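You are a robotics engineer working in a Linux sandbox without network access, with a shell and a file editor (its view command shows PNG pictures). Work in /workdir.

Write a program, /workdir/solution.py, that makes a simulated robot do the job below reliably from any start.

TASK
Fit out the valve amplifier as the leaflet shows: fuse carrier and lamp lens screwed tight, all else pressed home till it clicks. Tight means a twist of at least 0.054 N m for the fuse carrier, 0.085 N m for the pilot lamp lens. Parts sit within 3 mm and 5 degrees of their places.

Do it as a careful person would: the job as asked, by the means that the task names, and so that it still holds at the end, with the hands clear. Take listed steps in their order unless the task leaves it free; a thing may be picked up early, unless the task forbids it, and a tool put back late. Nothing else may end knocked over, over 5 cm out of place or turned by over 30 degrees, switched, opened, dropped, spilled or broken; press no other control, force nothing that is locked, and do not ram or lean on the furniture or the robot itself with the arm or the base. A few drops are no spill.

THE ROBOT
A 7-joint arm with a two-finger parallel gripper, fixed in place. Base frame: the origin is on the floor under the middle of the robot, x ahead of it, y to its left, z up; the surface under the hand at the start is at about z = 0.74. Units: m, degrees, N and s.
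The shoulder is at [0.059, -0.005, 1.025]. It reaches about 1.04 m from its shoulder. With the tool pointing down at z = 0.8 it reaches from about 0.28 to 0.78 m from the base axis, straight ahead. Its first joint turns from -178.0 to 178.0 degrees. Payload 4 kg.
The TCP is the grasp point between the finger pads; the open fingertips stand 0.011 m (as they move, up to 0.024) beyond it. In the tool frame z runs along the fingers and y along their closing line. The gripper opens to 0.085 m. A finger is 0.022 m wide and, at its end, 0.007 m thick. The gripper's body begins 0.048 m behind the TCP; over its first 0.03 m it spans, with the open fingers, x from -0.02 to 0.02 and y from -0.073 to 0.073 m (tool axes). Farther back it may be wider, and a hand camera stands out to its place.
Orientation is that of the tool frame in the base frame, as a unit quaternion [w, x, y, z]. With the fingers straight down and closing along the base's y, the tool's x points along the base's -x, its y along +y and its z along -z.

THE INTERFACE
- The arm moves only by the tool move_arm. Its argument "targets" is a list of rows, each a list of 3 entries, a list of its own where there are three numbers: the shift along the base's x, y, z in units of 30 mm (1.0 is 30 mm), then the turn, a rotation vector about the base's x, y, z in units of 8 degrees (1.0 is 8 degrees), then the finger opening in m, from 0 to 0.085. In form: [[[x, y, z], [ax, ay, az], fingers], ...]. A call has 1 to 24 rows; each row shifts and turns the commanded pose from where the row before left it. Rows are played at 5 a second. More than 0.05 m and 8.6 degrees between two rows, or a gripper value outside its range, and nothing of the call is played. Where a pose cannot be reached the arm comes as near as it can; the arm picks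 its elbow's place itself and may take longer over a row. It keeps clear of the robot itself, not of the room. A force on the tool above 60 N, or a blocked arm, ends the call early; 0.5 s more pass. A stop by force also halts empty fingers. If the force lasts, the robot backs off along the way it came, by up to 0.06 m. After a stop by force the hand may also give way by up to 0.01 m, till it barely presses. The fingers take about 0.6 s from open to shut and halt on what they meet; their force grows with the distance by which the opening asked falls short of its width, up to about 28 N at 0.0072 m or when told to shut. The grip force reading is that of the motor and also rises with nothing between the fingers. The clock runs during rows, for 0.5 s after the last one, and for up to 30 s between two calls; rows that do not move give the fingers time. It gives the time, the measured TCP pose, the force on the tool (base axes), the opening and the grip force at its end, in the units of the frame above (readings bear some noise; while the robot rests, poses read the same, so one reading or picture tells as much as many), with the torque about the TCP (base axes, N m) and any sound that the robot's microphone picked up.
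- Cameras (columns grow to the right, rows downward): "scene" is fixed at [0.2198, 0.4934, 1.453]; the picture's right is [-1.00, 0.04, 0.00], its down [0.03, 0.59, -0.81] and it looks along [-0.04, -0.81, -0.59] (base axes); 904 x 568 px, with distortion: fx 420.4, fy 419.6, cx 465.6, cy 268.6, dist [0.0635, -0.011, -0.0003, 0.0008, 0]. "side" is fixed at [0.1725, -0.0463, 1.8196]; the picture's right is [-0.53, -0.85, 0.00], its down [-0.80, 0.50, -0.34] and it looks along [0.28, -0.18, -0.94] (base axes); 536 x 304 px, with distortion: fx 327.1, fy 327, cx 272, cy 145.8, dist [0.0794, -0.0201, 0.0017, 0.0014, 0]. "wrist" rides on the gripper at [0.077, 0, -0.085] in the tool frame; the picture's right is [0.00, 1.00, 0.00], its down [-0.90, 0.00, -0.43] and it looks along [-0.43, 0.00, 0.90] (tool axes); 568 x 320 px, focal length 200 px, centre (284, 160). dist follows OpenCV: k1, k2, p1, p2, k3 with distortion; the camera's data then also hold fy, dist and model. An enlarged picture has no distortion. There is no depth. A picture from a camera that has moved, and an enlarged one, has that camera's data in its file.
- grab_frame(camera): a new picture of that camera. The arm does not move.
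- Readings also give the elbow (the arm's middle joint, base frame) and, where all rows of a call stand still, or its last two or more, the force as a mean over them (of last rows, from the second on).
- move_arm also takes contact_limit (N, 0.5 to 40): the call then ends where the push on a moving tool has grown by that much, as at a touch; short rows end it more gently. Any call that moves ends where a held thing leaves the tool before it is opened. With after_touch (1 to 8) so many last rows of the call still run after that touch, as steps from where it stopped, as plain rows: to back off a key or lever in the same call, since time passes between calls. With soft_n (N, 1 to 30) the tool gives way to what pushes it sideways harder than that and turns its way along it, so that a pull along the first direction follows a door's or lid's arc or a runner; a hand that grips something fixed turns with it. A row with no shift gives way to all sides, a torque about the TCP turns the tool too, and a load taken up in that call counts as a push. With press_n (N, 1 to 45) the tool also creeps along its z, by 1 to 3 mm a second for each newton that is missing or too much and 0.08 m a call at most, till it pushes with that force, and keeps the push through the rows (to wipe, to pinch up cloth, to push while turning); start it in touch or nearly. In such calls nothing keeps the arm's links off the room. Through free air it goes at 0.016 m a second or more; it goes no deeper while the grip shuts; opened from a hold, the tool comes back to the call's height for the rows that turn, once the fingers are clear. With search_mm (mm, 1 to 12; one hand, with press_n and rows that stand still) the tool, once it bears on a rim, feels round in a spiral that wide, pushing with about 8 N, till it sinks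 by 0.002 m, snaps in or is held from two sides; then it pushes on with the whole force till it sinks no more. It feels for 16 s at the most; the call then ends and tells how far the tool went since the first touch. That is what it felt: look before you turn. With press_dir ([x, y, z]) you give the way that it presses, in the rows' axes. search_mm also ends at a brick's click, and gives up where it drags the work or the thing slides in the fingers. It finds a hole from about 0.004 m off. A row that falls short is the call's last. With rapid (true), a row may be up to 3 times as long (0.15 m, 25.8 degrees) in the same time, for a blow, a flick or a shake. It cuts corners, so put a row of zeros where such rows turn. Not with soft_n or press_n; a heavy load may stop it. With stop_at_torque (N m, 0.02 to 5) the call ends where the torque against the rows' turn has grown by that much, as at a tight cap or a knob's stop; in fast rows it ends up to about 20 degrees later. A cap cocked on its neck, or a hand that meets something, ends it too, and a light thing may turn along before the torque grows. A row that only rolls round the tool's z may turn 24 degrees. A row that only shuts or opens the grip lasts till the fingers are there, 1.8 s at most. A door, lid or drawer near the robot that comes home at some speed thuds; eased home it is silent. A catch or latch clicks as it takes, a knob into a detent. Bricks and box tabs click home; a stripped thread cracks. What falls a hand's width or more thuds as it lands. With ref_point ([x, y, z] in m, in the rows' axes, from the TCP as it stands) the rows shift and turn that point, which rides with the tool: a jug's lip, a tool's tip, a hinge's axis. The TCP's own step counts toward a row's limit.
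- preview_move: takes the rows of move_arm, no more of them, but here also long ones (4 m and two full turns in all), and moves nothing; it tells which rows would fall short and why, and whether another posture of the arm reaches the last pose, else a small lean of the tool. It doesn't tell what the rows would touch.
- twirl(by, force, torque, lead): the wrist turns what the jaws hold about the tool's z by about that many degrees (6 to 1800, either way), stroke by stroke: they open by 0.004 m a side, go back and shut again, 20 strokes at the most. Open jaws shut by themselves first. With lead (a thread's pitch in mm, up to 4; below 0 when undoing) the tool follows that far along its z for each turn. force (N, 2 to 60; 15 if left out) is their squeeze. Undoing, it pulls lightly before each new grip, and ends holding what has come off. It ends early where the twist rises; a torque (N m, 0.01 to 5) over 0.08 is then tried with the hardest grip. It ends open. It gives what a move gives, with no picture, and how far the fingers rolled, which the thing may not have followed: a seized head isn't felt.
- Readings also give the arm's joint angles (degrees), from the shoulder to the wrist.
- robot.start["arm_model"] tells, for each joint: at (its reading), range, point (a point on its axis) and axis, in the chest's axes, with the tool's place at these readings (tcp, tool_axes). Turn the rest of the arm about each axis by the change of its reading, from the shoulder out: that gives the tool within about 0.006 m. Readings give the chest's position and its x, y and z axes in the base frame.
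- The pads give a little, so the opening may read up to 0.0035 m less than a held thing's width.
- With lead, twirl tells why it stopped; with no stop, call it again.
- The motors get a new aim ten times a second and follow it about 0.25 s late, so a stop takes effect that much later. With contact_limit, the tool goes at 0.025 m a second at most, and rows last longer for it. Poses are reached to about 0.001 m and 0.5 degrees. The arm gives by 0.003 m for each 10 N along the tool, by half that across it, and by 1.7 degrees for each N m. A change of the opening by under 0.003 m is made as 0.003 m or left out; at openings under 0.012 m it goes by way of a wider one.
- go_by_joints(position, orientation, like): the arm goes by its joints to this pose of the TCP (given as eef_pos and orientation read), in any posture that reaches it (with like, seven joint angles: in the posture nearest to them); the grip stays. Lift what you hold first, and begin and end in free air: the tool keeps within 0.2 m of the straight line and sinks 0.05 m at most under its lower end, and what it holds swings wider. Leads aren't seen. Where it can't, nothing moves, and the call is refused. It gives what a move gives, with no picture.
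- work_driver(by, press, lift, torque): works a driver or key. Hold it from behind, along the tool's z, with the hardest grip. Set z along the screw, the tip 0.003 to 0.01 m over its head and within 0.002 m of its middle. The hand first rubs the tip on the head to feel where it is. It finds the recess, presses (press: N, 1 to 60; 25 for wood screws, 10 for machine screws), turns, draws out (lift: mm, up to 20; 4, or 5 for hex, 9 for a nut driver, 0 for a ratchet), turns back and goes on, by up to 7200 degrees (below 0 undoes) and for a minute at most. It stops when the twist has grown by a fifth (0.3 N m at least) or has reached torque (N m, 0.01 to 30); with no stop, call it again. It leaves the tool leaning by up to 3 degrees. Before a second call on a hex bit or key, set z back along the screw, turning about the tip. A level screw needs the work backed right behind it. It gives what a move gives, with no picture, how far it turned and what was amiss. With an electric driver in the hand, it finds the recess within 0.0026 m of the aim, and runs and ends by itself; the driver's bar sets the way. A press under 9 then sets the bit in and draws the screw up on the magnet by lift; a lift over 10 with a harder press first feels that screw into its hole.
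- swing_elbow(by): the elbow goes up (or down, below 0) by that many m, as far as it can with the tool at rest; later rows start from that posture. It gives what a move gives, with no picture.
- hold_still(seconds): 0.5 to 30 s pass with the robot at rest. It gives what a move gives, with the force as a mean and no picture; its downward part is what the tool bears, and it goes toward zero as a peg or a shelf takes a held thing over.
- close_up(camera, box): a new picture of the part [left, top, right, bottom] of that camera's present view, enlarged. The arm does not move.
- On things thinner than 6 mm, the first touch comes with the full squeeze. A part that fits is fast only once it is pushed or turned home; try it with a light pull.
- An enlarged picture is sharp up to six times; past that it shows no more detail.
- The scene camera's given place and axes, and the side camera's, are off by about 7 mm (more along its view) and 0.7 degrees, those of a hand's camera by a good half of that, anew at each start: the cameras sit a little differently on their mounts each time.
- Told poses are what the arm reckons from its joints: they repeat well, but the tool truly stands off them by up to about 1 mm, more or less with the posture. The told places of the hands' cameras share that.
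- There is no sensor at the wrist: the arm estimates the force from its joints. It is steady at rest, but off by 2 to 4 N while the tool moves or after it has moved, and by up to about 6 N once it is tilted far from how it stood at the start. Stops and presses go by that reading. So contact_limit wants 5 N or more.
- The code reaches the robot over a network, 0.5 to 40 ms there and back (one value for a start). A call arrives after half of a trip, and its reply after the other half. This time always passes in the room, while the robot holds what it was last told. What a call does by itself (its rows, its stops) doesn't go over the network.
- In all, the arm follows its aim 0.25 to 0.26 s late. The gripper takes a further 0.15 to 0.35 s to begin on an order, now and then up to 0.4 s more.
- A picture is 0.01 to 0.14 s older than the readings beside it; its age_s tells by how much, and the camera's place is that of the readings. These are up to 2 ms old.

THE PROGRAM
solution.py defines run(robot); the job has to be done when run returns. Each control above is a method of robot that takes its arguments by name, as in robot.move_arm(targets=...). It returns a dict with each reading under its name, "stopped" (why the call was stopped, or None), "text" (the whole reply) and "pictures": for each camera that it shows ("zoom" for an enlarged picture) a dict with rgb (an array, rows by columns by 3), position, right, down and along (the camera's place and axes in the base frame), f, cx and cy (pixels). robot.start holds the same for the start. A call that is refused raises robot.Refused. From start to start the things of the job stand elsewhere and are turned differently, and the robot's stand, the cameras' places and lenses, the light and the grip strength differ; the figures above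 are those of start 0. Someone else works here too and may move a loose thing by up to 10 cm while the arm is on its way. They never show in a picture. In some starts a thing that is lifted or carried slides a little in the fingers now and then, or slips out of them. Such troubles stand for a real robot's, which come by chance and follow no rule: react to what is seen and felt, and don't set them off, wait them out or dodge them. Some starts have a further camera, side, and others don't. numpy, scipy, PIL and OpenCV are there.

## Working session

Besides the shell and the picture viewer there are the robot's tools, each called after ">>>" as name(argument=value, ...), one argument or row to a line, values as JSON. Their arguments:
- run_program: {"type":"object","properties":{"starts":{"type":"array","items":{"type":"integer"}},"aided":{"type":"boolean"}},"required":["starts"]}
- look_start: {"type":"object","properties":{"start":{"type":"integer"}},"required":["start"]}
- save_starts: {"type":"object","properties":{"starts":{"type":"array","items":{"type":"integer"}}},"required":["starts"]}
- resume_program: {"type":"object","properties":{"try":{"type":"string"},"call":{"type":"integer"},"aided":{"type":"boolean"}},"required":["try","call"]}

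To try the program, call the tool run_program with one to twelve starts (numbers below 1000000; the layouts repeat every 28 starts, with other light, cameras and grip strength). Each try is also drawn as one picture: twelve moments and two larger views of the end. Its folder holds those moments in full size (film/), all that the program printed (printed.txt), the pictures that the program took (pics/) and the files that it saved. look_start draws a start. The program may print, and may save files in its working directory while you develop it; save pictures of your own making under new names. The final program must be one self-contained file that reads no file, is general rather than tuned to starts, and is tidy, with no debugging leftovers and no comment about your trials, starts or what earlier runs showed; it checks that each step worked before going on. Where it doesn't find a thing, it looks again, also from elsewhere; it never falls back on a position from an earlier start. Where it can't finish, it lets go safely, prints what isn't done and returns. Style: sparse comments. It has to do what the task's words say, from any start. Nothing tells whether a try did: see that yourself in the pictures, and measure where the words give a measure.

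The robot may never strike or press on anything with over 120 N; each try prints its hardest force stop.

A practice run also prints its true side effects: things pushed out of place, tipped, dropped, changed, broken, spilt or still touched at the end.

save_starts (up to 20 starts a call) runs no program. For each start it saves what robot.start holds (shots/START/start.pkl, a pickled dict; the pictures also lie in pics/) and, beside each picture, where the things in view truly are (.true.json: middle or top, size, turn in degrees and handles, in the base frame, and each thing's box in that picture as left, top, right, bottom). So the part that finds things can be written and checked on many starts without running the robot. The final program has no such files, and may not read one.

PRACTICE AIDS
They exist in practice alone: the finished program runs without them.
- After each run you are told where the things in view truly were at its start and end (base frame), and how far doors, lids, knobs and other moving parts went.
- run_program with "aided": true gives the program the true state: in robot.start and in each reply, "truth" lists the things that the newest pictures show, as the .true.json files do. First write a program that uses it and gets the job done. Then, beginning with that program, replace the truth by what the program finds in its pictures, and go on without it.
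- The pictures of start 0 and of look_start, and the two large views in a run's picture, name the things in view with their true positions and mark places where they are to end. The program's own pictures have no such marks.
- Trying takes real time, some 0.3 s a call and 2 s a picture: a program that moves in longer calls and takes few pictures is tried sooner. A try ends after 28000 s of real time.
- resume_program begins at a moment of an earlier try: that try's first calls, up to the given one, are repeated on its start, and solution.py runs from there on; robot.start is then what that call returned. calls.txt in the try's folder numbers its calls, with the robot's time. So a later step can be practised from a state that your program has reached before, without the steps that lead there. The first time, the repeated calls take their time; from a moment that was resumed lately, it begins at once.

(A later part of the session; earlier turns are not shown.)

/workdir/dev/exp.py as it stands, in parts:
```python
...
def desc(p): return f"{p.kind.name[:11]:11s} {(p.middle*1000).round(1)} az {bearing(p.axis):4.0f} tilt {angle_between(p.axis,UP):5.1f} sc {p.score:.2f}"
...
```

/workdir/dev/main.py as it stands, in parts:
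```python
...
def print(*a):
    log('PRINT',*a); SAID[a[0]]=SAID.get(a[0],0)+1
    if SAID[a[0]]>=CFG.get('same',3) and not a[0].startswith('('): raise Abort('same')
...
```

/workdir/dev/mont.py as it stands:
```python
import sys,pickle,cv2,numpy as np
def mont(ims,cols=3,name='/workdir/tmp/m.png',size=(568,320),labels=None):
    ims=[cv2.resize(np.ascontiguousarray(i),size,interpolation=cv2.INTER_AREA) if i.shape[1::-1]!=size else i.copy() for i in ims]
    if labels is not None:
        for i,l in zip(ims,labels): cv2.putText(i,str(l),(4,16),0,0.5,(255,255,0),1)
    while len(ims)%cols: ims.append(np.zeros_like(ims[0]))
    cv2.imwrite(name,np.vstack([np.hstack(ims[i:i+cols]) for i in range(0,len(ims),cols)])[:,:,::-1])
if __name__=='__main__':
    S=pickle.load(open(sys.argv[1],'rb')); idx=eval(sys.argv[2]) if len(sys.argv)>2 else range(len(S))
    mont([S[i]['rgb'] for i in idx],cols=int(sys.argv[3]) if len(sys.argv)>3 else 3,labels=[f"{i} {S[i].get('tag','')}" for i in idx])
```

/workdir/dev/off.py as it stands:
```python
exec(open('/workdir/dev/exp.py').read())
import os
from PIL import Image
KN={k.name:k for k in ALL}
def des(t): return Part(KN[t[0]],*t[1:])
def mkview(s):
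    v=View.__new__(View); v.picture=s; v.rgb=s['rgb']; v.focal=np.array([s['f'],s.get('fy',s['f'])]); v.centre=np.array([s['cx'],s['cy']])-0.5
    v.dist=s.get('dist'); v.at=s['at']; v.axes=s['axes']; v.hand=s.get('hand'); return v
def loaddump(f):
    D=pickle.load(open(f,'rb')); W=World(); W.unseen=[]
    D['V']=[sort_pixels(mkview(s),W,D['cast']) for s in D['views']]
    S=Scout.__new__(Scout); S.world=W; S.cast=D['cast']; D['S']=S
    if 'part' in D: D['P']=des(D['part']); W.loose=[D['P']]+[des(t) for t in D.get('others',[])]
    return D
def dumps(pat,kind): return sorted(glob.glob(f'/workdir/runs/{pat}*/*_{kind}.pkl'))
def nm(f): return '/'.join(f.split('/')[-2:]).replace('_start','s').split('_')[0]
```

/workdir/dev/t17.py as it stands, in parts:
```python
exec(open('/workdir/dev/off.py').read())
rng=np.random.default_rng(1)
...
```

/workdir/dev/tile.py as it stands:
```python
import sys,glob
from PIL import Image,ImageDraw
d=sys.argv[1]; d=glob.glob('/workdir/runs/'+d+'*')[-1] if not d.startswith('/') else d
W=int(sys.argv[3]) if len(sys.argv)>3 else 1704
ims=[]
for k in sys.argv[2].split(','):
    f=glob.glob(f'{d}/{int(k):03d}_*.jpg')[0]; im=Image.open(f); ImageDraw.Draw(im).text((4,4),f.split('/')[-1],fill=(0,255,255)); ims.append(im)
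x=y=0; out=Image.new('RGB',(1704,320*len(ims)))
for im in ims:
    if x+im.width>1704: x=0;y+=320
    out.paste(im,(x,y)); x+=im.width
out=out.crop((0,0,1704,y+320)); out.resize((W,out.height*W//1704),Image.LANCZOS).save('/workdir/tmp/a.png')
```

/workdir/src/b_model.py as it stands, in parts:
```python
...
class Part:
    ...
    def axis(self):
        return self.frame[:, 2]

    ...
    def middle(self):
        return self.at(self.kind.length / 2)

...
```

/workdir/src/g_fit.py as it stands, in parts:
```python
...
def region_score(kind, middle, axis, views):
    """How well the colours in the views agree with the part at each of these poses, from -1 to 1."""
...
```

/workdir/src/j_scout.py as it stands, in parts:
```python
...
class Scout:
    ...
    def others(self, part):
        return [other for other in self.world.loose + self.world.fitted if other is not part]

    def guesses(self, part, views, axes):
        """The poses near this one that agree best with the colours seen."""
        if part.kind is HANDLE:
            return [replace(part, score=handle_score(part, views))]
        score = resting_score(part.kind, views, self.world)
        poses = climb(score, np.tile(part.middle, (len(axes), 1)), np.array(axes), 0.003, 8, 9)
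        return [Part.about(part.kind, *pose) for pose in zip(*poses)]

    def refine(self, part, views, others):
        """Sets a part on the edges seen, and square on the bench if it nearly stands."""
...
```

```bash
cd /workdir && grep -v "^    c[0-9]" runs/016_start6/log.txt | grep -v "^       " | cut -c1-200 | head -190
```

```text
== seat 0 pilot bulb PILOT call 1 sim 6 real 3
  examine #1 pilot bulb  [385.7 -15.1 787.1] az  -92 tilt   0.0 sc 0.23 err [ 1.2 -0.2 -0.6] tilt 0.0/0 moved [ 0.9 -0.4 -0.9] 14
  take tilt   4 cam+ w 12 open 28 h 14 lean   4 cost 1.5 at [384.9 -16.6 812.7]
  confirm #2 region -0.08 off [-0.8 -1.1  0.1] edge 0.22 off [0.  0.4 0. ] err [ 1.2 -0.2 -0.6] tilt 0.0/0
  hover [123.9 -74.1 839.8] lean 4 az 89
  held #3 edge 0.21 foot shift [-0.1 -2.9  0.4] turn 5.4 | before err [-0.   0.4 -0.7] tilt 0.2/3 | after err [-0.1 -1.3 -0.3] tilt 5.2/3
  done #4 err [ 0.4 -0.   0.2] tilt 0.0/0
== seat 1 fuse carrier FUSE call 27 sim 47 real 58
  examine #5 fuse carrie [237.3 109.2 761.8] az  -46 tilt  89.5 sc 0.28 err [ 1.2 -0.4 -0.8] tilt 89.5/90 moved [ 1.   0.  -0.3] 4
  clear_way
  examine #6 handle      [250.2  19.6 791.9] az  112 tilt   0.0 sc 0.28 no truth moved [ 0.2 -0.4 -0.1] 0
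  take tilt  57 cam+ w 12 open 28 h 58 lean  57 cost 3.4 at [241.2   9.  829.4]
  confirm #7 region 0.25 off [0. 0. 0.] edge 0.42 off [-0.1  0.6  0. ] no truth
  put_down
  put at handle      [  49.7 -229.8  752.3] az  -90 tilt  72.4 sc 0.28
  examine #8 fuse carrie [237.1 109.  762.2] az  -46 tilt  90.0 sc 0.28 err [ 1.  -0.6 -0.4] tilt 90.0/90 moved [-0.2 -0.2  0.4] 1
  take tilt  75 cam- w 18 open 50 h 28 lean  15 cost 5.2 at [242.   98.  782.4]
  confirm #9 region 0.43 off [ 0.1 -0.1  0.1] edge 0.28 off [-0.1  0.3  0. ] err [ 1.  -0.6 -0.4] tilt 90.0/90
  put_down
  put at fuse carrie [ 400.5 -290.   747.8] az  -90 tilt  90.0 sc 0.28
  examine #10 fuse carrie [ 403.9 -292.4  749.2] az  -91 tilt  90.3 sc 0.31 err [ 1.2 -0.3 -0.5] tilt 90.3/90 moved [ 3.4 -2.4  1.5] 1
  take tilt  30 cam- w 18 open 29 h 32 lean  60 cost 3.6 at [ 403.2 -323.7  763.3]
PRINT fuse carrier, FUSE: no way to the fuse carrier
  examine #11 fuse carrie [ 403.8 -292.4  749.1] az  -92 tilt  92.0 sc 0.29 err [ 1.2 -0.3 -0.5] tilt 92.0/90 moved [-0.  -0.  -0.1] 2
  take tilt  30 cam- w 18 open 24 h 32 lean  62 cost 3.8 at [ 403.  -324.2  762.3]
PRINT fuse carrier, FUSE: no way to the fuse carrier
  examine #12 fuse carrie [ 403.8 -292.5  748.9] az  -91 tilt  90.2 sc 0.32 err [ 1.1 -0.4 -0.8] tilt 90.2/90 moved [-0.1 -0.1 -0.2] 2
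  take tilt  30 cam- w 18 open 29 h 32 lean  60 cost 3.7 at [ 403.  -323.9  763. ]
PRINT fuse carrier, FUSE: no way to the fuse carrier
  examine #13 fuse carrie [ 403.7 -292.4  749.4] az  -91 tilt  92.8 sc 0.30 err [ 1.  -0.3 -0.3] tilt 92.8/90 moved [-0.1  0.1  0.5] 3
  take tilt  30 cam- w 18 open 24 h 32 lean  63 cost 3.7 at [ 403.  -324.3  762. ]
PRINT fuse carrier, FUSE: no way to the fuse carrier
  examine #14 fuse carrie [ 403.7 -292.5  749.2] az  -91 tilt  89.9 sc 0.29 err [ 1.  -0.4 -0.5] tilt 89.9/90 moved [-0.  -0.1 -0.2] 3
  take tilt  30 cam- w 18 open 29 h 32 lean  60 cost 3.6 at [ 403.  -323.8  763.4]
PRINT fuse carrier, FUSE: no way to the fuse carrier
  examine #15 fuse carrie [ 403.7 -292.5  749.1] az  -91 tilt  89.8 sc 0.28 err [ 1.1 -0.4 -0.6] tilt 89.8/90 moved [ 0.1 -0.  -0.1] 0
  take tilt  30 cam- w 18 open 29 h 32 lean  60 cost 3.6 at [ 403.1 -323.7  763.4]
PRINT fuse carrier, FUSE: no way to the fuse carrier
  examine #16 fuse carrie [ 403.6 -292.4  749.4] az  -91 tilt  92.0 sc 0.27 err [ 1.  -0.3 -0.3] tilt 92.0/90 moved [-0.1  0.1  0.4] 2
  take tilt  30 cam- w 18 open 29 h 32 lean  62 cost 3.6 at [ 403.2 -324.2  762.5]
PRINT fuse carrier, FUSE: no way to the fuse carrier
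== seat 2 lamp lens PILOT call 143 sim 270 real 236
  examine #17 lamp lens   [ 293.3 -177.   754.3] az -176 tilt   0.0 sc 0.33 err [ 1.5 -0.2 -0.4] tilt 0.0/0 moved [ 0.5 -0.2 -1.7] 7
  take tilt   0 cam- w 25 open 41 h 8 lean   0 cost 1.2 at [ 293.3 -177.   771.9]
  confirm #18 region 0.56 off [0.4 1.8 1.4] edge 0.40 off [0.1 0.  0. ] err [ 1.5 -0.2 -0.4] tilt 0.0/0
  hover [124.  -71.9 836.4] lean 0 az 90
  held #19 edge 0.17 foot shift [ 0.  -2.7 -3.9] turn 1.1 | before err [ 0.2 -0.4  0.1] tilt 0.5/0 | after err [ 0.2 -3.4 -3.8] tilt 1.3/0
KEYS ['stopped', 'text', 'time', 'eef_pos', 'orientation', 'force', 'mean force', 'ft_torque', 'width', 'grasp_force', 'joint angles', 'elbow', 'chest position', 'chest axes', 'fingers rolled', 'strok
  done #20 err [ 0.4 -0.   0.3] tilt 0.0/0
== seat 3 cream knob dial 1 call 170 sim 366 real 349
  examine #21 cream knob  [ 272.1 -227.2  748.6] az  171 tilt   0.0 sc 0.32 err [ 0.9 -0.2 -0.1] tilt 0.0/0 moved [ 0.1  0.1 -1.2] 1
  take tilt   0 cam- w 19 open 35 h 8 lean   0 cost 1.0 at [ 272.1 -227.2  771.5]
  confirm #22 region 0.10 off [0.7 0.1 0.9] edge 0.36 off [0.1 0.  0. ] err [ 0.9 -0.2 -0.1] tilt 0.0/0
  hover [-115.1  -71.7  839.3] lean 0 az 102
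  held #23 edge 0.16 foot shift [-0.1  0.4  0.4] turn 2.6 | before err [-0.3 -0.  -0.3] tilt 0.2/0 | after err [-0.3 -0.1  0.1] tilt 2.8/0
  done #24 err [ 0.5 -0.2 -0.2] tilt 0.0/0
== seat 4 black knob dial 2 call 196 sim 404 real 382
  examine #25 black knob  [240.5 -73.9 763. ] az -130 tilt   0.0 sc 0.27 err [ 1.  -0.5  0.3] tilt 0.0/0 moved [ 0.6  0.2 -0. ] 0
  take tilt   0 cam- w 19 open 35 h 8 lean   0 cost 1.0 at [240.5 -73.9 785.9]
  confirm #26 region 0.46 off [0.3 0.9 0.4] edge 0.32 off [-0.1 -0.1  0. ] err [ 1.  -0.5  0.3] tilt 0.0/0
  hover [-66.9 -72.4 837.8] lean 0 az 103
  held #27 edge 0.16 foot shift [ 0.6 -2.7 -1.8] turn 4.5 | before err [ 0.3 -0.1 -0.7] tilt 0.4/0 | after err [ 0.7 -2.1 -2.5] tilt 4.5/0
  done #28 err [ 0.4 -0.2 -0.2] tilt 0.0/0
== seat 5 black knob dial 3 call 225 sim 445 real 422
  examine #29 black knob  [ 315.5 -235.   748.7] az -141 tilt   0.0 sc 0.27 err [ 1.2 -0.2  0. ] tilt 0.0/0 moved [ 0.7  0.2 -1.1] 2
  take tilt   0 cam- w 19 open 35 h 8 lean   0 cost 1.0 at [ 315.5 -235.   771.6]
  confirm #30 region 0.50 off [0.6 0.4 0.6] edge 0.30 off [ 0.1 -0.   0. ] err [ 1.2 -0.2  0. ] tilt 0.0/0
  hover [-19.  -71.8 840.1] lean 0 az 103
  held #31 edge 0.15 foot shift [ 0.6 -2.5 -1.4] turn 5.2 | before err [-0.3  0.7 -0.7] tilt 0.5/0 | after err [ 0.1 -0.9 -2.1] tilt 5.2/0
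  done #32 err [ 0.3 -0.2 -0.2] tilt 0.0/0
== seat 6 black knob dial 4 call 253 sim 486 real 458
  examine #33 black knob  [ 184.5 -218.   748.6] az  142 tilt   0.0 sc 0.29 err [ 1.7 -0.4 -0.1] tilt 0.0/0 moved [ 0.9 -0.2 -1.5] 3
  take tilt   0 cam- w 19 open 35 h 8 lean   0 cost 1.0 at [ 184.5 -218.   771.5]
  confirm #34 region 0.50 off [0.  1.6 1. ] edge 0.34 off [-0.4  0.1  0. ] err [ 1.7 -0.4 -0.1] tilt 0.0/0
  hover [ 29.  -71.8 838.5] lean 0 az 89
  held #35 edge 0.11 foot shift [-0.  -2.9 -2.7] turn 8.0 | before err [ 0.3 -0.  -0.1] tilt 0.2/0 | after err [ 0.3 -1.6 -2.9] tilt 8.2/0
  done #36 err [ 0.2 -0.1 -0.2] tilt 0.0/0
== seat 7 cream knob dial 5 call 278 sim 522 real 487
  examine #37 cream knob  [ 433.3 -168.3  754. ] az  -75 tilt  41.1 sc 0.33 err [404.5 -96.4 -61.7] tilt 41.1/0 moved [ 0.1  0.6 -0.8] 6
  take tilt   0 cam- w 19 open 35 h 8 lean  41 cost 1.0 at [ 437.3 -182.8  771.3]
  confirm #38 region 0.14 off [-0.7  4.9  0.8] edge 0.26 off [0.2 0.1 0. ] err [404.5 -96.4 -61.7] tilt 41.1/0
  hover [ 77.  -71.6 838.9] lean 0 az 85
  held #39 edge 0.14 foot shift [ 0.1  0.7 -1.8] turn 12.9 | before err [47.7 -0.9 19.1] tilt 0.5/0 | after err [47.5 -2.3 17.1] tilt 12.4/0
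  done #40 err [48.2 -0.1 -0.2] tilt 0.0/0
== seat 8 small valve ECC83 1 call 302 sim 560 real 518
  examine #41 small valve [-257.7  -64.8  789.2] az  -81 tilt   0.0 sc 0.29 err [ 0.6 -0.2 -0.4] tilt 0.0/0 moved [0.3 0.2 0.3] 2
  take tilt   0 cam- w 21 open 37 h 26 lean   0 cost 0.1 at [-257.7  -64.8  812.1]
  confirm #42 region 0.33 off [-0.5  1.2 -0.5] edge 0.34 off [-0.3 -0.3  0. ] err [ 0.6 -0.2 -0.4] tilt 0.0/0
  hover [-118.2  -11.5  854.8] lean 0 az 112
  held #43 edge 0.14 foot shift [ 0.4 -1.  -2.4] turn 2.2 | before err [ 0.2 -0.9 -0.2] tilt 0.2/1 | after err [ 1.  -2.8 -2.6] tilt 2.2/1
  done #44 err [ 0.2 -1.1 -0.2] tilt 0.0/1
== seat 9 small valve ECC83 2 call 334 sim 607 real 560
  examine #45 small valve [-324.   -64.8  789.8] az  172 tilt   0.0 sc 0.30 err [ 0.8 -0.3  0.1] tilt 0.0/0 moved [-0.1  0.2  0.8] 2
  take tilt   4 cam+ w 21 open 37 h 26 lean   4 cost 0.2 at [-323.1  -66.2  812.5]
  confirm #46 region 0.31 off [ 0.2  1.  -0.7] edge 0.37 off [ 0.1 -0.1  0. ] err [ 0.8 -0.3  0.1] tilt 0.0/0
  hover [-65.6 -13.2 854.9] lean 4 az 106
  held #47 edge 0.15 foot shift [-0.4  1.4 -3.8] turn 6.9 | before err [-0.1 -1.   0.6] tilt 0.3/0 | after err [ 0.4 -2.7 -3.5] tilt 7.2/0
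  done #48 err [ 0.6 -0.3 -0.2] tilt 0.0/0
== seat 10 small valve ECC83 3 call 364 sim 649 real 609
  examine #49 small valve [-389.8  -64.6  789.6] az  -39 tilt   0.0 sc 0.37 err [ 0.7 -0.9 -0.1] tilt 0.0/0 moved [-0.3  0.1  0.6] 4
  take tilt  15 cam+ w 21 open 37 h 24 lean  15 cost 0.5 at [-386.8  -67.6  809.8]
  confirm #50 region 0.35 off [-0.4 -1.8 -0.5] edge 0.34 off [-0.2 -0.2  0. ] err [ 0.7 -0.9 -0.1] tilt 0.0/0
  hover [-13.9 -15.8 853. ] lean 15 az 92
  held #51 edge 0.16 foot shift [-0.   0.2 -1. ] turn 0.4 | before err [-0.1 -0.8 -0.7] tilt 0.3/0 | after err [-0.1 -0.3 -1.7] tilt 0.6/0
  done #52 err [ 1.7 -0.3 -1.2] tilt 0.0/2
== seat 11 valve shield ECC83 1 call 391 sim 704 real 692
  examine #53 valve shiel [-323.9 -131.7  783.5] az  -20 tilt   0.0 sc 0.37 err [ 0.9 -0.8 -0.2] tilt 0.0/0 moved [-0.3 -0.1 -0.6] 1
  take tilt   0 cam- w 28 open 44 h 29 lean   0 cost 0.5 at [-323.9 -131.7  806.4]
  confirm #54 region 0.13 off [ 0.9 -4.5  1. ] edge 0.36 off [ 0.  -0.1  0. ] err [ 0.9 -0.8 -0.2] tilt 0.0/0
PRINT valve shield, ECC83 1: something is in the way of the valve shield
  examine #55 valve shiel [-323.9 -131.7  783.5] az   42 tilt   0.0 sc 0.40 err [ 0.9 -0.7 -0.1] tilt 0.0/0 moved [0.1 0.1 0.1] 0
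  take tilt   0 cam- w 28 open 44 h 29 lean   0 cost 0.5 at [-323.9 -131.7  806.5]
  confirm #56 region 0.15 off [ 1.9 -3.2  1.1] edge 0.39 off [ 0.3 -0.2  0. ] err [ 0.9 -0.7 -0.1] tilt 0.0/0
  hover [-117.8  -12.5  857.4] lean 0 az 113
  held #57 edge 0.21 foot shift [-1.1  2.8  2.3] turn 0.9 | before err [ 0.2 -0.5  0.4] tilt 0.1/1 | after err [-0.8  1.8  2.6] tilt 0.8/1
  done #58 err [ 0.9 -0.3  0.3] tilt 0.0/0
== seat 12 valve shield ECC83 2 call 430 sim 769 real 759
  examine #59 valve shiel [-348.9 -207.4  752.6] az  150 tilt  90.0 sc 0.38 err [ 0.8 -0.8 -1.1] tilt 90.0/90 moved [ 0.   0.1 -1.6] 1
  take tilt  75 cam+ w 28 open 44 h 36 lean  15 cost 3.3 at [-359.5 -201.2  772.4]
  confirm #60 region 0.27 off [-0.2  0.9  1.6] edge 0.44 off [-0.  -0.2  0. ] err [ 0.8 -0.8 -1.1] tilt 90.0/90
  hover [-68.9 -31.  846.2] lean 75 az 81
  held #61 edge 0.11 foot shift [-0.7 -4.9  3.6] turn 3.2 | before err [-0.7  0.5 -1. ] tilt 0.2/0 | after err [-1.1 -2.7  2.5] tilt 3.4/0
  done #62 err [ 0.6 -0.3  0.3] tilt 0.0/0
== seat 13 valve shield ECC83 3 call 466 sim 829 real 835
  examine #63 valve shiel [-296.1 -196.1  753.4] az  122 tilt  89.9 sc 0.41 err [ 0.5 -0.  -0.3] tilt 89.9/90 moved [ 0.1 -0.  -1.6] 3
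  take tilt  75 cam+ w 28 open 44 h 36 lean  15 cost 3.3 at [-302.5 -185.7  773.1]
  confirm #64 region 0.31 off [0.3 0.5 0.5] edge 0.44 off [0.1 0.5 0. ] err [ 0.5 -0.  -0.3] tilt 89.9/90
  hover [-20.3 -30.6 845.6] lean 75 az 71
  held #65 edge 0.12 foot shift [-1.4 -4.   3.4] turn 2.9 | before err [ 0.   0.4 -0.8] tilt 0.2/0 | after err [-0.9 -2.1  2.5] tilt 3.0/0
  done #66 err [ 0.3 -0.3  0.3] tilt 0.0/0
== seat 14 rectifier 5Y3 call 502 sim 893 real 929
  examine #67 rectifier   [-323.9    5.2  804.5] az  -81 tilt   0.0 sc 0.27 err [ 0.7 -1.   0.9] tilt 0.0/0 moved [ 0.2 -0.9  0.1] 2
  take tilt  15 cam+ w 39 open 55 h 56 lean  15 cost 1.5 at [-322.     1.9  834.4]
  confirm #68 region 0.01 off [ 1.8 -0.2 -0.7] edge 0.21 off [ 0.4 -0.5  0. ] err [ 0.7 -1.   0.9] tilt 0.0/0
  hover [ 65.7  62.  874.2] lean 15 az 86
  held #69 edge 0.12 foot shift [-0.3 -4.4 -3. ] turn 2.6 | before err [-0.7 -0.5  0.3] tilt 0.0/0 | after err [-0.8 -2.6 -2.7] tilt 2.6/0
  done #70 err [ 0.3 -0.7 -0.2] tilt 0.0/0
== seat 15 power valve left 6V6 call 541 sim 951 real 995
  examine #71 power valve [-174.8 -139.7  768.9] az   29 tilt  91.0 sc 0.23 err [ 0.8 -0.8  0.2] tilt 91.0/92 moved [ 0.3 -0.6 -0.4] 1
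  take tilt  75 cam+ w 29 open 35 h 49 lean  22 cost 3.8 at [-160.  -137.3  787.6]
  confirm #72 region 0.39 off [-0.   1.5  0.8] edge 0.36 off [-0.2  0.3  0. ] err [ 0.8 -0.8  0.2] tilt 91.0/92
  hover [ 52.9 -26.  851.5] lean 75 az 111
  held #73 edge 0.09 foot shift [ 0.3 -0.8 -1.1] turn 5.5 | before err [ 0.4 -0.2  1.4] tilt 0.1/1 | after err [-0.7  2.7  0.1] tilt 5.4/1
  done #74 err [ 0.2  0.3 -0.2] tilt 0.0/1
== seat 16 power valve right 6V6 call 576 sim 1010 real 1052
  examine #75 power valve [-220.1   53.8  768.7] az  134 tilt  91.1 sc 0.23 err [0.6 0.3 0. ] tilt 91.1/92 moved [-0.5  0.9 -0.4] 1
  take tilt 110 cam+ w 29 open 45 h 70 lean  19 cost 4.5 at [-234.7   68.7  787.4]
  confirm #76 region 0.36 off [-3.7  1.7  1.8] edge 0.24 off [ 0.4 -0.8  0. ] err [0.6 0.3 0. ] tilt 91.1/92
  put_down
PRINT power valve, right 6V6: no room to put the part down
  put_down
PRINT power valve, right 6V6: no room to put the part down
  put_down
PRINT power valve, right 6V6: no room to put the part down
  put_down
PRINT power valve, right 6V6: no room to put the part down
  put_down
PRINT power valve, right 6V6: no room to put the part down
  put_down
PRINT power valve, right 6V6: no room to put the part down
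  put_down
PRINT power valve, right 6V6: no room to put the part down
== seat 17 handle left grommets call 590 sim 1039 real 1101
  put_down
PRINT handle, left grommets: no room to put the part down
  put_down
PRINT handle, left grommets: no room to put the part down
  put_down
PRINT handle, left grommets: no room to put the part down
  put_down
PRINT handle, left grommets: no room to put the part down
  put_down
PRINT handle, left grommets: no room to put the part down
  put_down
PRINT handle, left grommets: no room to put the part down
  put_down
PRINT handle, left grommets: no room to put the part down
== seat 18 handle right grommets call 590 sim 1039 real 1131
  put_down
PRINT handle, right grommets: no room to put the part down
  put_down
PRINT handle, right grommets: no room to put the part down
  put_down
PRINT handle, right grommets: no room to put the part down
  put_down
PRINT handle, right grommets: no room to put the part down
  put_down
PRINT handle, right grommets: no room to put the part down
  put_down
PRINT handle, right grommets: no room to put the part down
```

```bash
cd /workdir && dev/L 016_start6 "== seat 16" "== seat 17" 230 | head -32; dev/L 016_start6 "examine #10" "examine #11" 230; grep KEYS runs/016_start6/log.txt; cat dev/t13.py | head -50; dev/L 016_start6 "confirm #54" "examine #55" 230
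```

```text
== seat 16 power valve right 6V6 call 576 sim 1010 real 1052
c577 t1011 swing_elbow  {'by': 0.15} p [ 61.9 -49.7 858. ] F [ 2.4 -1.4  0.3] w 42.4 J [-70, 60, -11, 123, 38, -72, 10] ['out of reach, approached as far as the arm can: row 1']
c578 t1016 23  p [-313.5   25.7  846.4] F [ 1.8 -0.6 -0.3] w 42.4 J [-10, 74, -2, 16, 17, 77, -52] 
c580 t1018 6  p [-298.1  -53.4  823.5] F [ 0.2  0.7 -0.4] w 42.4 J [-5, 53, 3, 74, 30, 34, -62] 
c582 t1023 18  p [-231.   -31.1  859.2] F [0.7 0.1 0.5] w 42.4 J [-27, 55, -1, 56, -18, 58, -115] 
  examine #75 power valve [-220.1   53.8  768.7] az  134 tilt  91.1 sc 0.23 err [0.6 0.3 0. ] tilt 91.1/92 moved [-0.5  0.9 -0.4] 1
  take tilt 110 cam+ w 29 open 45 h 70 lean  19 cost 4.5 at [-234.7   68.7  787.4]
c584 t1027 1  p [-231.   -31.1  859.2] F [1.  0.1 0.8] w 45.6 J [-27, 55, -1, 56, -18, 58, -115] 
c585 t1032 23  p [-228.9   62.4  811.3] F [ 0.3  0.3 -1.2] w 45.6 J [-31, 70, -22, 35, 15, 60, 20] 
  confirm #76 region 0.36 off [-3.7  1.7  1.8] edge 0.24 off [ 0.4 -0.8  0. ] err [0.6 0.3 0. ] tilt 91.1/92
c587 t1034 5 {'contact_limit': 8} p [-234.8   68.4  787.8] F [ 1.3 -0.7  0.6] w 45.6 J [-30, 73, -22, 32, 15, 59, 20] 
c588 t1035 1  p [-234.7   68.3  787.5] F [ 1.3 -0.8  0.7] w 28.8 J [-30, 73, -22, 32, 15, 59, 20] 
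c589 t1036 4  p [-234.7   68.8  795.3] F [ 1.4 -0.7 -1.1] w 28.8 J [-30, 72, -22, 32, 15, 60, 20] 
  put_down
c590 t1039 swing_elbow  {'by': 0.15} p [-234.6   68.8  795.4] F [ 1.6 -0.4 -0.9] w 28.8 J [-30, 72, -20, 32, 12, 60, 21] ['out of reach, approached as far as the arm can: row 1']
PRINT power valve, right 6V6: no room to put the part down
  put_down
PRINT power valve, right 6V6: no room to put the part down
  put_down
PRINT power valve, right 6V6: no room to put the part down
  put_down
PRINT power valve, right 6V6: no room to put the part down
  put_down
PRINT power valve, right 6V6: no room to put the part down
  put_down
PRINT power valve, right 6V6: no room to put the part down
  put_down
PRINT power valve, right 6V6: no room to put the part down
== seat 17 handle left grommets call 590 sim 1039 real 1101
  examine #10 fuse carrie [ 403.9 -292.4  749.2] az  -91 tilt  90.3 sc 0.31 err [ 1.2 -0.3 -0.5] tilt 90.3/90 moved [ 3.4 -2.4  1.5] 1
  take tilt  30 cam- w 18 open 29 h 32 lean  60 cost 3.6 at [ 403.2 -323.7  763.3]
c89 t169 1  p [ 400.5 -249.9  847.6] F [ 1.2 -0.9 -0. ] w 29.2 J [-72, 60, 8, 51, 8, 94, 31] 
PRINT fuse carrier, FUSE: no way to the fuse carrier
c90 t173 17  p [ 404.2 -414.7  797.3] F [ 0.9 -0.4 -0.7] w 29.2 J [-159, 53, -47, 127, -37, 7, 119] 
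c92 t176 swing_elbow  {'by': 0.15} p [ 404.3 -414.7  797.3] F [ 1.9 -0.9 -0.1] w 29.2 J [-136, 42, -13, 127, -82, 32, 160] ['out of reach, approached as far as the arm can: row 1']
c93 t180 14  p [ 460.5 -355.5  839.9] F [ 0.2 -0.5 -1.3] w 29.2 J [-72, 50, 45, 82, -32, 72, 31] 
c95 t182 swing_elbow  {'by': 0.15} p [ 460.3 -355.5  840. ] F [ 1.   0.4 -0.6] w 29.2 J [-89, 44, 12, 81, -7, 65, 12] ['out of reach, approached as far as the arm can: row 1']
c96 t184 9  p [ 403.9 -252.6  849. ] F [ 0.7 -0.6 -0.9] w 29.2 J [-72, 60, 8, 52, 9, 94, 31] 
  examine #11 fuse carrie [ 403.8 -292.4  749.1] az  -92 tilt  92.0 sc 0.29 err [ 1.2 -0.3 -0.5] tilt 92.0/90 moved [-0.  -0.  -0.1] 2
KEYS ['stopped', 'text', 'time', 'eef_pos', 'orientation', 'force', 'mean force', 'ft_torque', 'width', 'grasp_force', 'joint angles', 'elbow', 'chest position', 'chest axes', 'fingers rolled', 'strokes', 'truth', 'pictures']
exec(open('/workdir/dev/exp.py').read())
KN={k.name:k for k in ALL}
def gd(k): return f"tilt {k.grasp.tilt:3.0f} cam{'+' if k.grasp.r[2,0]>0 else '-'} w {k.grasp.width*1000:.0f} open {k.opening*1000:.0f} h {(k.grasp.p+tip_reach(k.grasp.width)*k.grasp.r[:,2])[2]*1000:.0f} lean {angle_between(k.r[:,2],-UP):3.0f} cost {k.cost:.1f}"
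for n in eval(sys.argv[1]):
    arm,eyes,W,M=setup(Fake(start_of(n)),n); W.unseen=[]
    W.loose=[Part(KN[k],f,a,s) for k,f,a,s in pickle.load(open(f'data/{n}/found.pkl','rb'))]; W.heaps=pickle.load(open(f'data/{n}/heap.pkl','rb'))
    P=Planner(arm,W); print('==',n,(arm.kin.shoulder*1000).round(),len(W.loose))
    for seat in SEATS:
        t0=time.time(); parts=[p for p in W.loose if p.kind is seat.home.kind]
        picks=[(P.pick_for(p,seat),p) for p in parts]; k,part=min(picks,key=lambda x:x[0].cost if x[0] else 99)
        line=f"{desc(part)[:-8]} -> "
        if k: line+=gd(k)
        else:
            k=P.pick_to_move(part)
            if k:
                W.loose.remove(part); L=P.lay_downs(k.grasp,seat); W.loose.append(part)
                line+='MOVE '+gd(k)+f" nudge {np.linalg.norm(k.settled.middle-part.middle)*1000:.0f} {angle_between(k.settled.axis,part.axis):.0f} "+(f"to {desc(L[0][1])[12:-8]} {L[0][0]:.1f}" if L else 'NOWHERE')
            else: line+='STUCK'
        if len(sys.argv)>2 or not k or k.cost>1.5: print(line,'%.1fs'%(time.time()-t0))
        W.loose.remove(part); W.fitted.append(seat.home)
  confirm #54 region 0.13 off [ 0.9 -4.5  1. ] edge 0.36 off [ 0.  -0.1  0. ] err [ 0.9 -0.8 -0.2] tilt 0.0/0
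c401 t725 7 {'contact_limit': 8} p [-334.  -132.5  834.1] F [ 1.6 -0.9  0.7] w 44.4 J [-10, 60, -4, 46, 2, 73, -8] ["stopped in row 4: touch; 
c402 t726 4  p [-324.  -132.1  847.3] F [ 0.6 -0.3  0.2] w 44.4 J [-10, 59, -4, 48, 2, 73, -7] 
PRINT valve shield, ECC83 1: something is in the way of the valve shield
c403 t731 19  p [-284.1 -132.7  883.9] F [ 0.4 -1.4 -0.6] w 44.4 J [-22, 46, 5, 76, -41, 54, -87] 
c405 t736 23  p [-325.  -250.2  825.1] F [ 0.2 -0.9  1.6] w 44.4 J [4, 42, 9, 128, 9, -40, -10] 
c407 t741 14  p [-379.8 -195.9  876.5] F [ 0.8 -1.5  0.3] w 44.4 J [-2, 69, -2, 20, 2, 101, 1] 
  examine #55 valve shiel [-323.9 -131.7  783.5] az   42 tilt   0.0 sc 0.40 err [ 0.9 -0.7 -0.1] tilt 0.0/0 moved [0.1 0.1 0.1] 0
```

```bash
cd /workdir && cat dev/load.py; ls runs/016_start6 | head -30; ls data data/6
```

```text
import glob,pickle,time,sys
for _f in sorted(glob.glob('/workdir/src/*.py')): exec(compile(open(_f).read(),_f,'exec'))
np.set_printoptions(precision=4,suppress=True,linewidth=170)
sys.path.insert(0,'/workdir/dev')
from mont import mont
class Fake:
    def __init__(s,start): s.start=start
def start_of(n): return pickle.load(open(f'/workdir/shots/{n}/start.pkl','rb'))
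def truth_of(n):
    import json
    seen={}
    for f in glob.glob(f'/workdir/shots/{n}/pics/*.true.json'):
        for t in json.load(open(f))['things']: seen[(t['name'],tuple(t['centre']))]=t
    return list(seen.values())
001_examine.jpg
001_examine.pkl
002_confirm.jpg
002_confirm.pkl
003_held.jpg
003_held.pkl
004_done.jpg
004_done.pkl
005_examine.jpg
005_examine.pkl
006_examine.jpg
006_examine.pkl
007_confirm.jpg
007_confirm.pkl
008_examine.jpg
008_examine.pkl
009_confirm.jpg
009_confirm.pkl
010_examine.jpg
010_examine.pkl
011_examine.jpg
011_examine.pkl
012_examine.jpg
012_examine.pkl
013_examine.jpg
013_examine.pkl
014_examine.jpg
014_examine.pkl
015_examine.jpg
015_examine.pkl
data:
0
1
10
12
13
2
4
6
8
9

data/6:
cal.pkl
found.pkl
heap.pkl
shots.pkl
truth.pkl
```

```bash
cd /workdir && grep -E "^    c(39[7-9]|40[0-2]|40[8-9]|41[0-2]) " runs/016_start6/log.txt | cut -c1-520; grep -h "contact_limit': 8" runs/01[4-6]*/log.txt | grep -c . ; grep -h "contact_limit': 8" runs/01[4-6]*/log.txt | grep stopped | cut -c1-300; grep -E "^\s*(399|40[0-2])\b" runs/016_start6/calls.txt | cut -c1-700
```

```text
    c398 t722 move_arm 1  p [-389.2 -196.   869.1] F [ 0.5 -0.4 -0.5] w 44.4 J [-2, 70, -5, 19, 4, 101, 0] 
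    c399 t724 move_arm 7  p [-334.1 -132.7  840.5] F [ 0.6 -1.2 -0.1] w 44.4 J [-10, 60, -4, 45, 2, 74, -7] 
    c401 t725 move_arm 7 {'contact_limit': 8} p [-334.  -132.5  834.1] F [ 1.6 -0.9  0.7] w 44.4 J [-10, 60, -4, 46, 2, 73, -8] ["stopped in row 4: the force on the tool changed by as much as was asked; the commanded pose now lies on the row's line, as far along as the tool got"]
    c402 t726 move_arm 4  p [-324.  -132.1  847.3] F [ 0.6 -0.3  0.2] w 44.4 J [-10, 59, -4, 48, 2, 73, -7] 
    c409 t743 move_arm 1  p [-379.7 -195.8  876.3] F [ 0.8 -1.5 -0.2] w 44.4 J [-2, 69, -2, 20, 2, 101, 1] 
    c410 t745 move_arm 6  p [-324.  -132.7  847.2] F [ 1.   0.4 -0.4] w 44.4 J [-9, 59, -1, 46, 0, 75, -7] 
    c412 t747 move_arm 7 {'contact_limit': 8} p [-324.2 -132.6  806.8] F [ 0.6 -0.4  1.2] w 44.4 J [-9, 62, -1, 49, 0, 70, -7] 
50
    c401 t725 move_arm 7 {'contact_limit': 8} p [-334.  -132.5  834.1] F [ 1.6 -0.9  0.7] w 44.4 J [-10, 60, -4, 46, 2, 73, -8] ["stopped in row 4: the force on the tool changed by as much as was asked; the commanded pose now lies on the row's line, as far along as the tool got"]
399 723.5 s move_arm
400 723.5 s close_up
401 725.0 s move_arm
402 726.4 s move_arm
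```

```bash
cd /workdir && ls runs/016_start6/*.png runs/016_start6/film | head -20; grep -v "^    c[0-9]" runs/016_start0/log.txt | grep -v "^       " | cut -c1-170 | sed -n 8,40p
```

```text
runs/016_start6/film.png

runs/016_start6/film:
00_0s.png
01_42s.png
02_69s.png
03_116s.png
04_163s.png
05_210s.png
06_297s.png
07_425s.png
08_590s.png
09_818s.png
10_914s.png
11_1039s.png
== seat 1 fuse carrier FUSE call 28 sim 49 real 58
  examine #5 fuse carrie [432.3  -4.3 755.5] az    5 tilt 111.3 sc 0.30 err [-0.8 -1.2  0.2] tilt 111.3/111 moved [ 1.6 -0.2 -0.6] 2
  take tilt 110 cam+ w 18 open 34 h 40 lean   1 cost 4.4 at [448.3  -3.  770.3]
  confirm #6 region 0.45 off [-1.  -0.8 -0.5] edge 0.26 off [-0.1 -0.2  0. ] err [-0.8 -1.2  0.2] tilt 111.3/111
  put_down
  put at fuse carrie [-149.7 -229.7  747.9] az   30 tilt  89.8 sc 0.30
  examine #7 fuse carrie [-148.8 -230.9  748.9] az   30 tilt  91.1 sc 0.35 err [ 0.3 -1.5 -0.4] tilt 91.1/90 moved [ 0.9 -1.2  1. ] 1
  take tilt  45 cam- w 18 open 34 h 31 lean  46 cost 5.1 at [-125.2 -217.5  768.5]
  confirm #8 region 0.43 off [-0.8  0.9 -0.8] edge 0.42 off [-0.1  1.   0. ] err [ 0.3 -1.5 -0.4] tilt 91.1/90
  hover [110.6  49.4 831.1] lean 45 az -124
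  held #9 edge 0.41 foot shift [-1.5 -2.2 -0.2] turn 5.5 | before err [ 0.4  0.  -0.4] tilt 0.1/1 | after err [ 0.1 -0.4 -0.7] tilt 5.6/1
  examine #10 LOST fuse carrie [122.7  67.5 805.6] az -121 tilt   0.7 sc 0.35 err [ 0.6  0.9 -0.6] tilt 0.7/0
PRINT fuse carrier, FUSE: a fuse carrier is not where it was
  survey
  survey #11 found 17/18
  examine #12 fuse carrie [ 389.1 -193.5  762.4] az  -62 tilt 175.6 sc 0.13 err [ 267.1 -260.1  -43.9] tilt 175.6/0 moved [-0.7  1.4  0.5] 9
  take tilt 110 cam- w 18 open 29 h 31 lean  66 cost 5.5 at [ 400.  -204.4  762.4]
  confirm #13 region 0.49 off [ 2.2 -1.7  0.4] edge 0.15 off [-0.7  1.7  0. ] err [ 267.1 -260.1  -43.9] tilt 175.6/0
  put_down
PRINT fuse carrier, FUSE: no room to put the part down
  put_down
PRINT fuse carrier, FUSE: no room to put the part down
  put_down
PRINT fuse carrier, FUSE: no room to put the part down
  put_down
PRINT fuse carrier, FUSE: no room to put the part down
  put_down
PRINT fuse carrier, FUSE: no room to put the part down
  put_down
PRINT fuse carrier, FUSE: no room to put the part down
== seat 2 lamp lens PILOT call 143 sim 269 real 242
  put_down
PRINT lamp lens, PILOT: no room to put the part down
```

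```bash
cd /workdir && grep -E "^    c(39[0-9]|40[3-7]) " runs/016_start6/log.txt | cut -c1-520; grep -ho "\[[\"'].*" runs/01[3-6]*/log.txt | grep -v stopped\', | sed 's/[0-9.]\+/N/g' | cut -c1-230 | sort | uniq -c | sort -rn | head -30
```

```text
    c390 t704 move_arm 6  p [-23.6 -28.3 884.8] F [-0.4 -1.5 -0.8] w 34.4 J [-37, 43, 0, 76, -1, 46, -2] 
    c392 t709 move_arm 17  p [-294.3 -132.5  878.1] F [ 0.7 -0.9  0.2] w 34.4 J [-20, 46, 6, 77, -42, 52, -87] 
    c394 t714 move_arm 23  p [-335.5 -249.9  819.3] F [ 0.4 -0.9  1.4] w 34.4 J [2, 44, 7, 127, 10, -41, -9] 
    c396 t718 move_arm 13  p [-389.3 -196.2  870.3] F [ 0.8 -0.7 -0.3] w 34.4 J [-2, 70, -5, 18, 4, 101, 0] 
    c398 t722 move_arm 1  p [-389.2 -196.   869.1] F [ 0.5 -0.4 -0.5] w 44.4 J [-2, 70, -5, 19, 4, 101, 0] 
    c399 t724 move_arm 7  p [-334.1 -132.7  840.5] F [ 0.6 -1.2 -0.1] w 44.4 J [-10, 60, -4, 45, 2, 74, -7] 
    c403 t731 move_arm 19  p [-284.1 -132.7  883.9] F [ 0.4 -1.4 -0.6] w 44.4 J [-22, 46, 5, 76, -41, 54, -87] 
    c405 t736 move_arm 23  p [-325.  -250.2  825.1] F [ 0.2 -0.9  1.6] w 44.4 J [4, 42, 9, 128, 9, -40, -10] 
    c407 t741 move_arm 14  p [-379.8 -195.9  876.5] F [ 0.8 -1.5  0.3] w 44.4 J [-2, 69, -2, 20, 2, 101, 1] 
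    345 ['out of reach, approached as far as the arm can: row N']
     35 ["stopped in row N: the force on the tool changed by as much as was asked; the commanded pose now lies on the row's line, as far along as the tool got"]
     28 ['heard: snap']
      3 ['the tool went since the first touch: [-N, N, -N]', 'heard: snap', 'stopped in row N: it sank and bears again, or is held from two sides; the commanded pose is now the measured one']
      3 ['fingers rolled: N', 'strokes: N', 'stopped: the twist at the wrist rose to the torque asked for']
      2 ['the tool went since the first touch: [N, -N, -N]', 'stopped in row N: it sank and bears again, or is held from two sides; the commanded pose is now the measured one']
      2 ['the tool went since the first touch: [-N, -N, -N]', 'stopped in row N: it sank and bears again, or is held from two sides; the commanded pose is now the measured one']
      1 ['the tool went since the first touch: [N, N, -N]']
      1 ['the tool went since the first touch: [-N, N, N]', 'stopped in row N: it sank and bears again, or is held from two sides; the commanded pose is now the measured one']
      1 ['the tool went since the first touch: [-N, N, -N]', 'stopped in row N: it sank and bears again, or is held from two sides; the commanded pose is now the measured one']
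      1 ['the tool went since the first touch: [-N, -N, -N]']
      1 ['the tool went since the first touch: [-N, -N, -N]', 'heard: snap', 'stopped in row N: it sank and bears again, or is held from two sides; the commanded pose is now the measured one']
      1 ['heard: thud']
```

```bash
cd /workdir && grep -E "^    c(37[5-9]|38[0-9]|390) " runs/016_start6/log.txt | cut -c1-420
```

```text
    c375 t669 move_arm 1  p [-386.7  -66.9  810.1] F [ 0.1 -1.4  0.5] w 20.8 J [-11, 64, -8, 45, 5, 56, 6] 
    c376 t671 move_arm 4  p [-385.8  -66.4  821.1] F [ 1.1 -1.2  0.1] w 20.8 J [-11, 63, -8, 45, 5, 57, 6] 
    c377 t674 move_arm 16  p [-12.7 -14.9 878.5] F [ 1.3 -1.5  0.6] w 20.8 J [-36, 45, 2, 73, 0, 48, -6] 
    c379 t676 move_arm 7 {'contact_limit': 6} p [-13.4 -14.9 861.4] F [-0.8 -1.6  1. ] w 20.8 J [-36, 46, 2, 74, -1, 45, -6] ["stopped in row 7: the force on the tool changed by as much as was asked; the commanded pose now lies on the row's line, as far along as the tool got"]
    c380 t678 move_arm 2  p [-13.9 -15.1 860.6] F [-1.1 -5.9 12.2] w 20.8 J [-36, 46, 2, 74, -1, 45, -6] 
    c381 t678 move_arm 2  p [-13.6 -15.3 860.8] F [ 0.6 -0.3 -0.4] w 20.8 J [-36, 46, 2, 74, -1, 45, -6] 
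    c382 t696 move_arm 4 {'press_n': 10, 'search_mm': 6} p [-14.6 -15.6 856.6] F [ 1.4 -0.7  8.2] w 20.8 J [-36, 46, 2, 74, 0, 45, -2] ['the tool went since the first touch: [0.0002, 0.0002, -0.0037]']
    c383 t697 move_arm 2  p [-14.6 -15.7 856.5] F [ 9.2 -5.7 11.8] w 20.8 J [-36, 46, 1, 74, 0, 45, -2] 
    c384 t698 move_arm 2  p [-14.4 -16.  856.3] F [ 8.  -3.6 13. ] w 20.8 J [-36, 46, 1, 74, 0, 44, -2] 
    c385 t698 move_arm 2  p [-14.5 -16.1 856.1] F [ 7.4 -4.  15.1] w 20.8 J [-37, 46, 1, 75, 0, 44, -2] 
    c386 t699 move_arm 2  p [-14.1 -16.1 852.5] F [ 6.1 -2.4 13.4] w 20.8 J [-37, 46, 1, 75, -1, 43, -2] ['heard: snap']
    c387 t700 move_arm 2  p [-14.3 -16.3 852.5] F [ 9.6 -3.5  9.1] w 20.8 J [-37, 46, 1, 76, -1, 43, -2] 
    c388 t702 move_arm 1  p [-14.  -16.3 852.5] F [ 0.9 -1.1  0.9] w 34.4 J [-37, 46, 1, 76, -1, 43, -2] 
    c389 t703 move_arm 2  p [-14.1 -16.2 852.6] F [ 1.  -1.2  0.7] w 34.4 J [-37, 46, 1, 76, -1, 43, -2] 
    c390 t704 move_arm 6  p [-23.6 -28.3 884.8] F [-0.4 -1.5 -0.8] w 34.4 J [-37, 43, 0, 76, -1, 46, -2] 
```

```bash
cd /workdir && cat > dev/t18.py <<'E'
exec(open('/workdir/dev/off.py').read())
for f in sorted(glob.glob('runs/016_start[028]/*_lost.jpg')):
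    D=loaddump(f.replace('lost.jpg','examine.pkl')); S,P,V=D['S'],D['P'],D['V']
    print(f,desc(P))
    for g in S.guesses(P,V,(P.axis,-P.axis)): print('   guess',desc(g),'| refined',desc(S.refine(g,V,S.others(P))))
    print('   region at P',region_score(P.kind,P.middle[None],P.axis[None],V),'edge',desc(S.refine(P,V,S.others(P))))
E
python3 dev/t18.py; python3 dev/tile.py 016_start0 10 1500
```

```text
runs/016_start0/010_lost.jpg fuse carrie [122.7  67.5 805.6] az -121 tilt   0.7 sc 0.35
   guess fuse carrie [121.5  65.7 803.3] az   21 tilt   1.9 sc -0.06 | refined fuse carrie [122.1  65.5 805.5] az  160 tilt   0.0 sc 0.35
   guess fuse carrie [117.4  73.9 806.7] az   75 tilt 174.8 sc -0.75 | refined fuse carrie [115.7  72.  802.1] az  103 tilt 180.0 sc 0.22
   region at P [-0.1315] edge fuse carrie [122.1  65.5 805.5] az  177 tilt   0.0 sc 0.36
runs/016_start2/012_lost.jpg fuse carrie [121.2  67.3 809.5] az -100 tilt   0.8 sc 0.26
   guess fuse carrie [119.8  64.5 805.1] az   38 tilt   5.8 sc 0.08 | refined fuse carrie [121.4  66.3 804.9] az  -14 tilt   0.0 sc 0.34
   guess fuse carrie [117.6  61.6 806.5] az  159 tilt 176.5 sc -0.68 | refined fuse carrie [123.6  60.1 800.3] az    7 tilt 172.5 sc 0.18
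   region at P [-0.0223] edge fuse carrie [121.4  66.2 805. ] az  -11 tilt   0.0 sc 0.34
runs/016_start8/010_lost.jpg fuse carrie [121.   66.1 808.1] az  -65 tilt   0.3 sc 0.27
   guess fuse carrie [120.5  66.  806. ] az  -25 tilt   4.7 sc -0.05 | refined fuse carrie [121.5  66.  805.9] az  -15 tilt   0.0 sc 0.37
   guess fuse carrie [122.5  66.1 806.9] az  100 tilt 179.6 sc -0.79 | refined fuse carrie [120.7  72.2 804.7] az -175 tilt 180.0 sc 0.15
   region at P [-0.1049] edge fuse carrie [121.5  66.1 805.9] az  -20 tilt   0.0 sc 0.37
```

View /workdir/tmp/a.png

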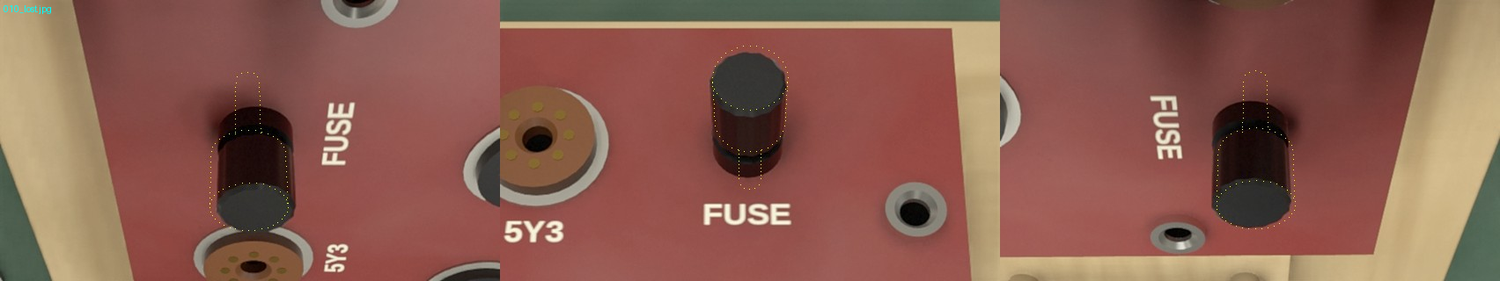

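```bash
cd /workdir && grep -h "examine #" runs/01[4-6]*/log.txt | grep -v LOST | awk '{k=$3" "$4; for(i=1;i<=NF;i++) if($i=="sc") s=$(i+1); a[k]=a[k]" "s} END{for(k in a) print k":"a[k]}' | cut -c1-260; cat dev/t7.py; ls runs/016_start*/*survey.pkl
```

```text
small valve: 0.33 0.31 0.36 0.29 0.30 0.37
handle [250.: 0.26
cream knob: 0.26 0.23 0.24 0.32 0.33
lamp lens: 0.28 0.33
rectifier [-323.6: 0.22 0.24
valve shiel: 0.31 0.41 0.39 0.37 0.40 0.38 0.41
handle [250.2: 0.28
rectifier [-323.7: 0.22 0.23
pilot bulb: 0.18 0.18 0.22 0.22 0.18 0.18 0.26 0.26 0.23 0.24
power valve: 0.14 0.24 0.24 0.23 0.23
rectifier [-323.9: 0.27
fuse carrie: 0.27 0.30 0.35 0.13 0.34 0.35 0.28 0.26 0.13 0.28 0.28 0.31 0.29 0.32 0.30 0.29 0.28 0.27 0.28 0.27 0.10 0.11
handle [309.9: 0.32
black knob: 0.28 0.28 0.28 0.27 0.27 0.29
exec(open('/workdir/dev/exp.py').read())
for n in eval(sys.argv[1]):
    W=World(); V=loadviews(f'data/{n}/shots.pkl')[:20]; cast=colour_cast(V[::4],W); t0=time.time()
    for v in V: sort_pixels(v,W,cast)
    found,heap,opts=find_parts(V,W,ALL); T=pickle.load(open(f'data/{n}/truth.pkl','rb'))
    print(n,'time',round(time.time()-t0,1),'found',len(found),'heap',len(heap))
    pickle.dump([(p.kind.name,p.foot,p.frame,p.score) for p in found],open(f'data/{n}/found.pkl','wb'))
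    S={}; pickle.dump(heap,open(f'data/{n}/heap.pkl','wb'))
    for p in sorted(found,key=lambda p:ALL.index(p.kind)):
        t=min([t for t in T if TN[p.kind] in t['name']] or T,key=lambda t:np.linalg.norm(t['c']-p.middle)); e=np.linalg.norm(t['c']-p.middle)*1000; dt=angle_between(p.axis,UP)-t['tilt']
        S.setdefault(p.kind,[]).append(round(p.score,2))
        if (e>4 or abs(dt)>15) and p.kind not in (HANDLE,CREAM_KNOB) or p.kind is HANDLE and p.axis[2]<0.99: print('   ',desc(p),'err',round(e,1),'true tilt',t['tilt'])
    for k in S:
        fake=[o.score for o in opts if o.kind is k and all(overlap(o,f)<0.005 for f in found)]
        S[k].append(('x',round(float(max(fake,default=0)),2)))
    print('    ',' '.join(f"{k.name[:7]}:{','.join(str(x) for x in s[:-1])}/{s[-1][1]}" for k,s in S.items()))
runs/016_start0/011_survey.pkl
runs/016_start2/013_survey.pkl
runs/016_start8/011_survey.pkl
```

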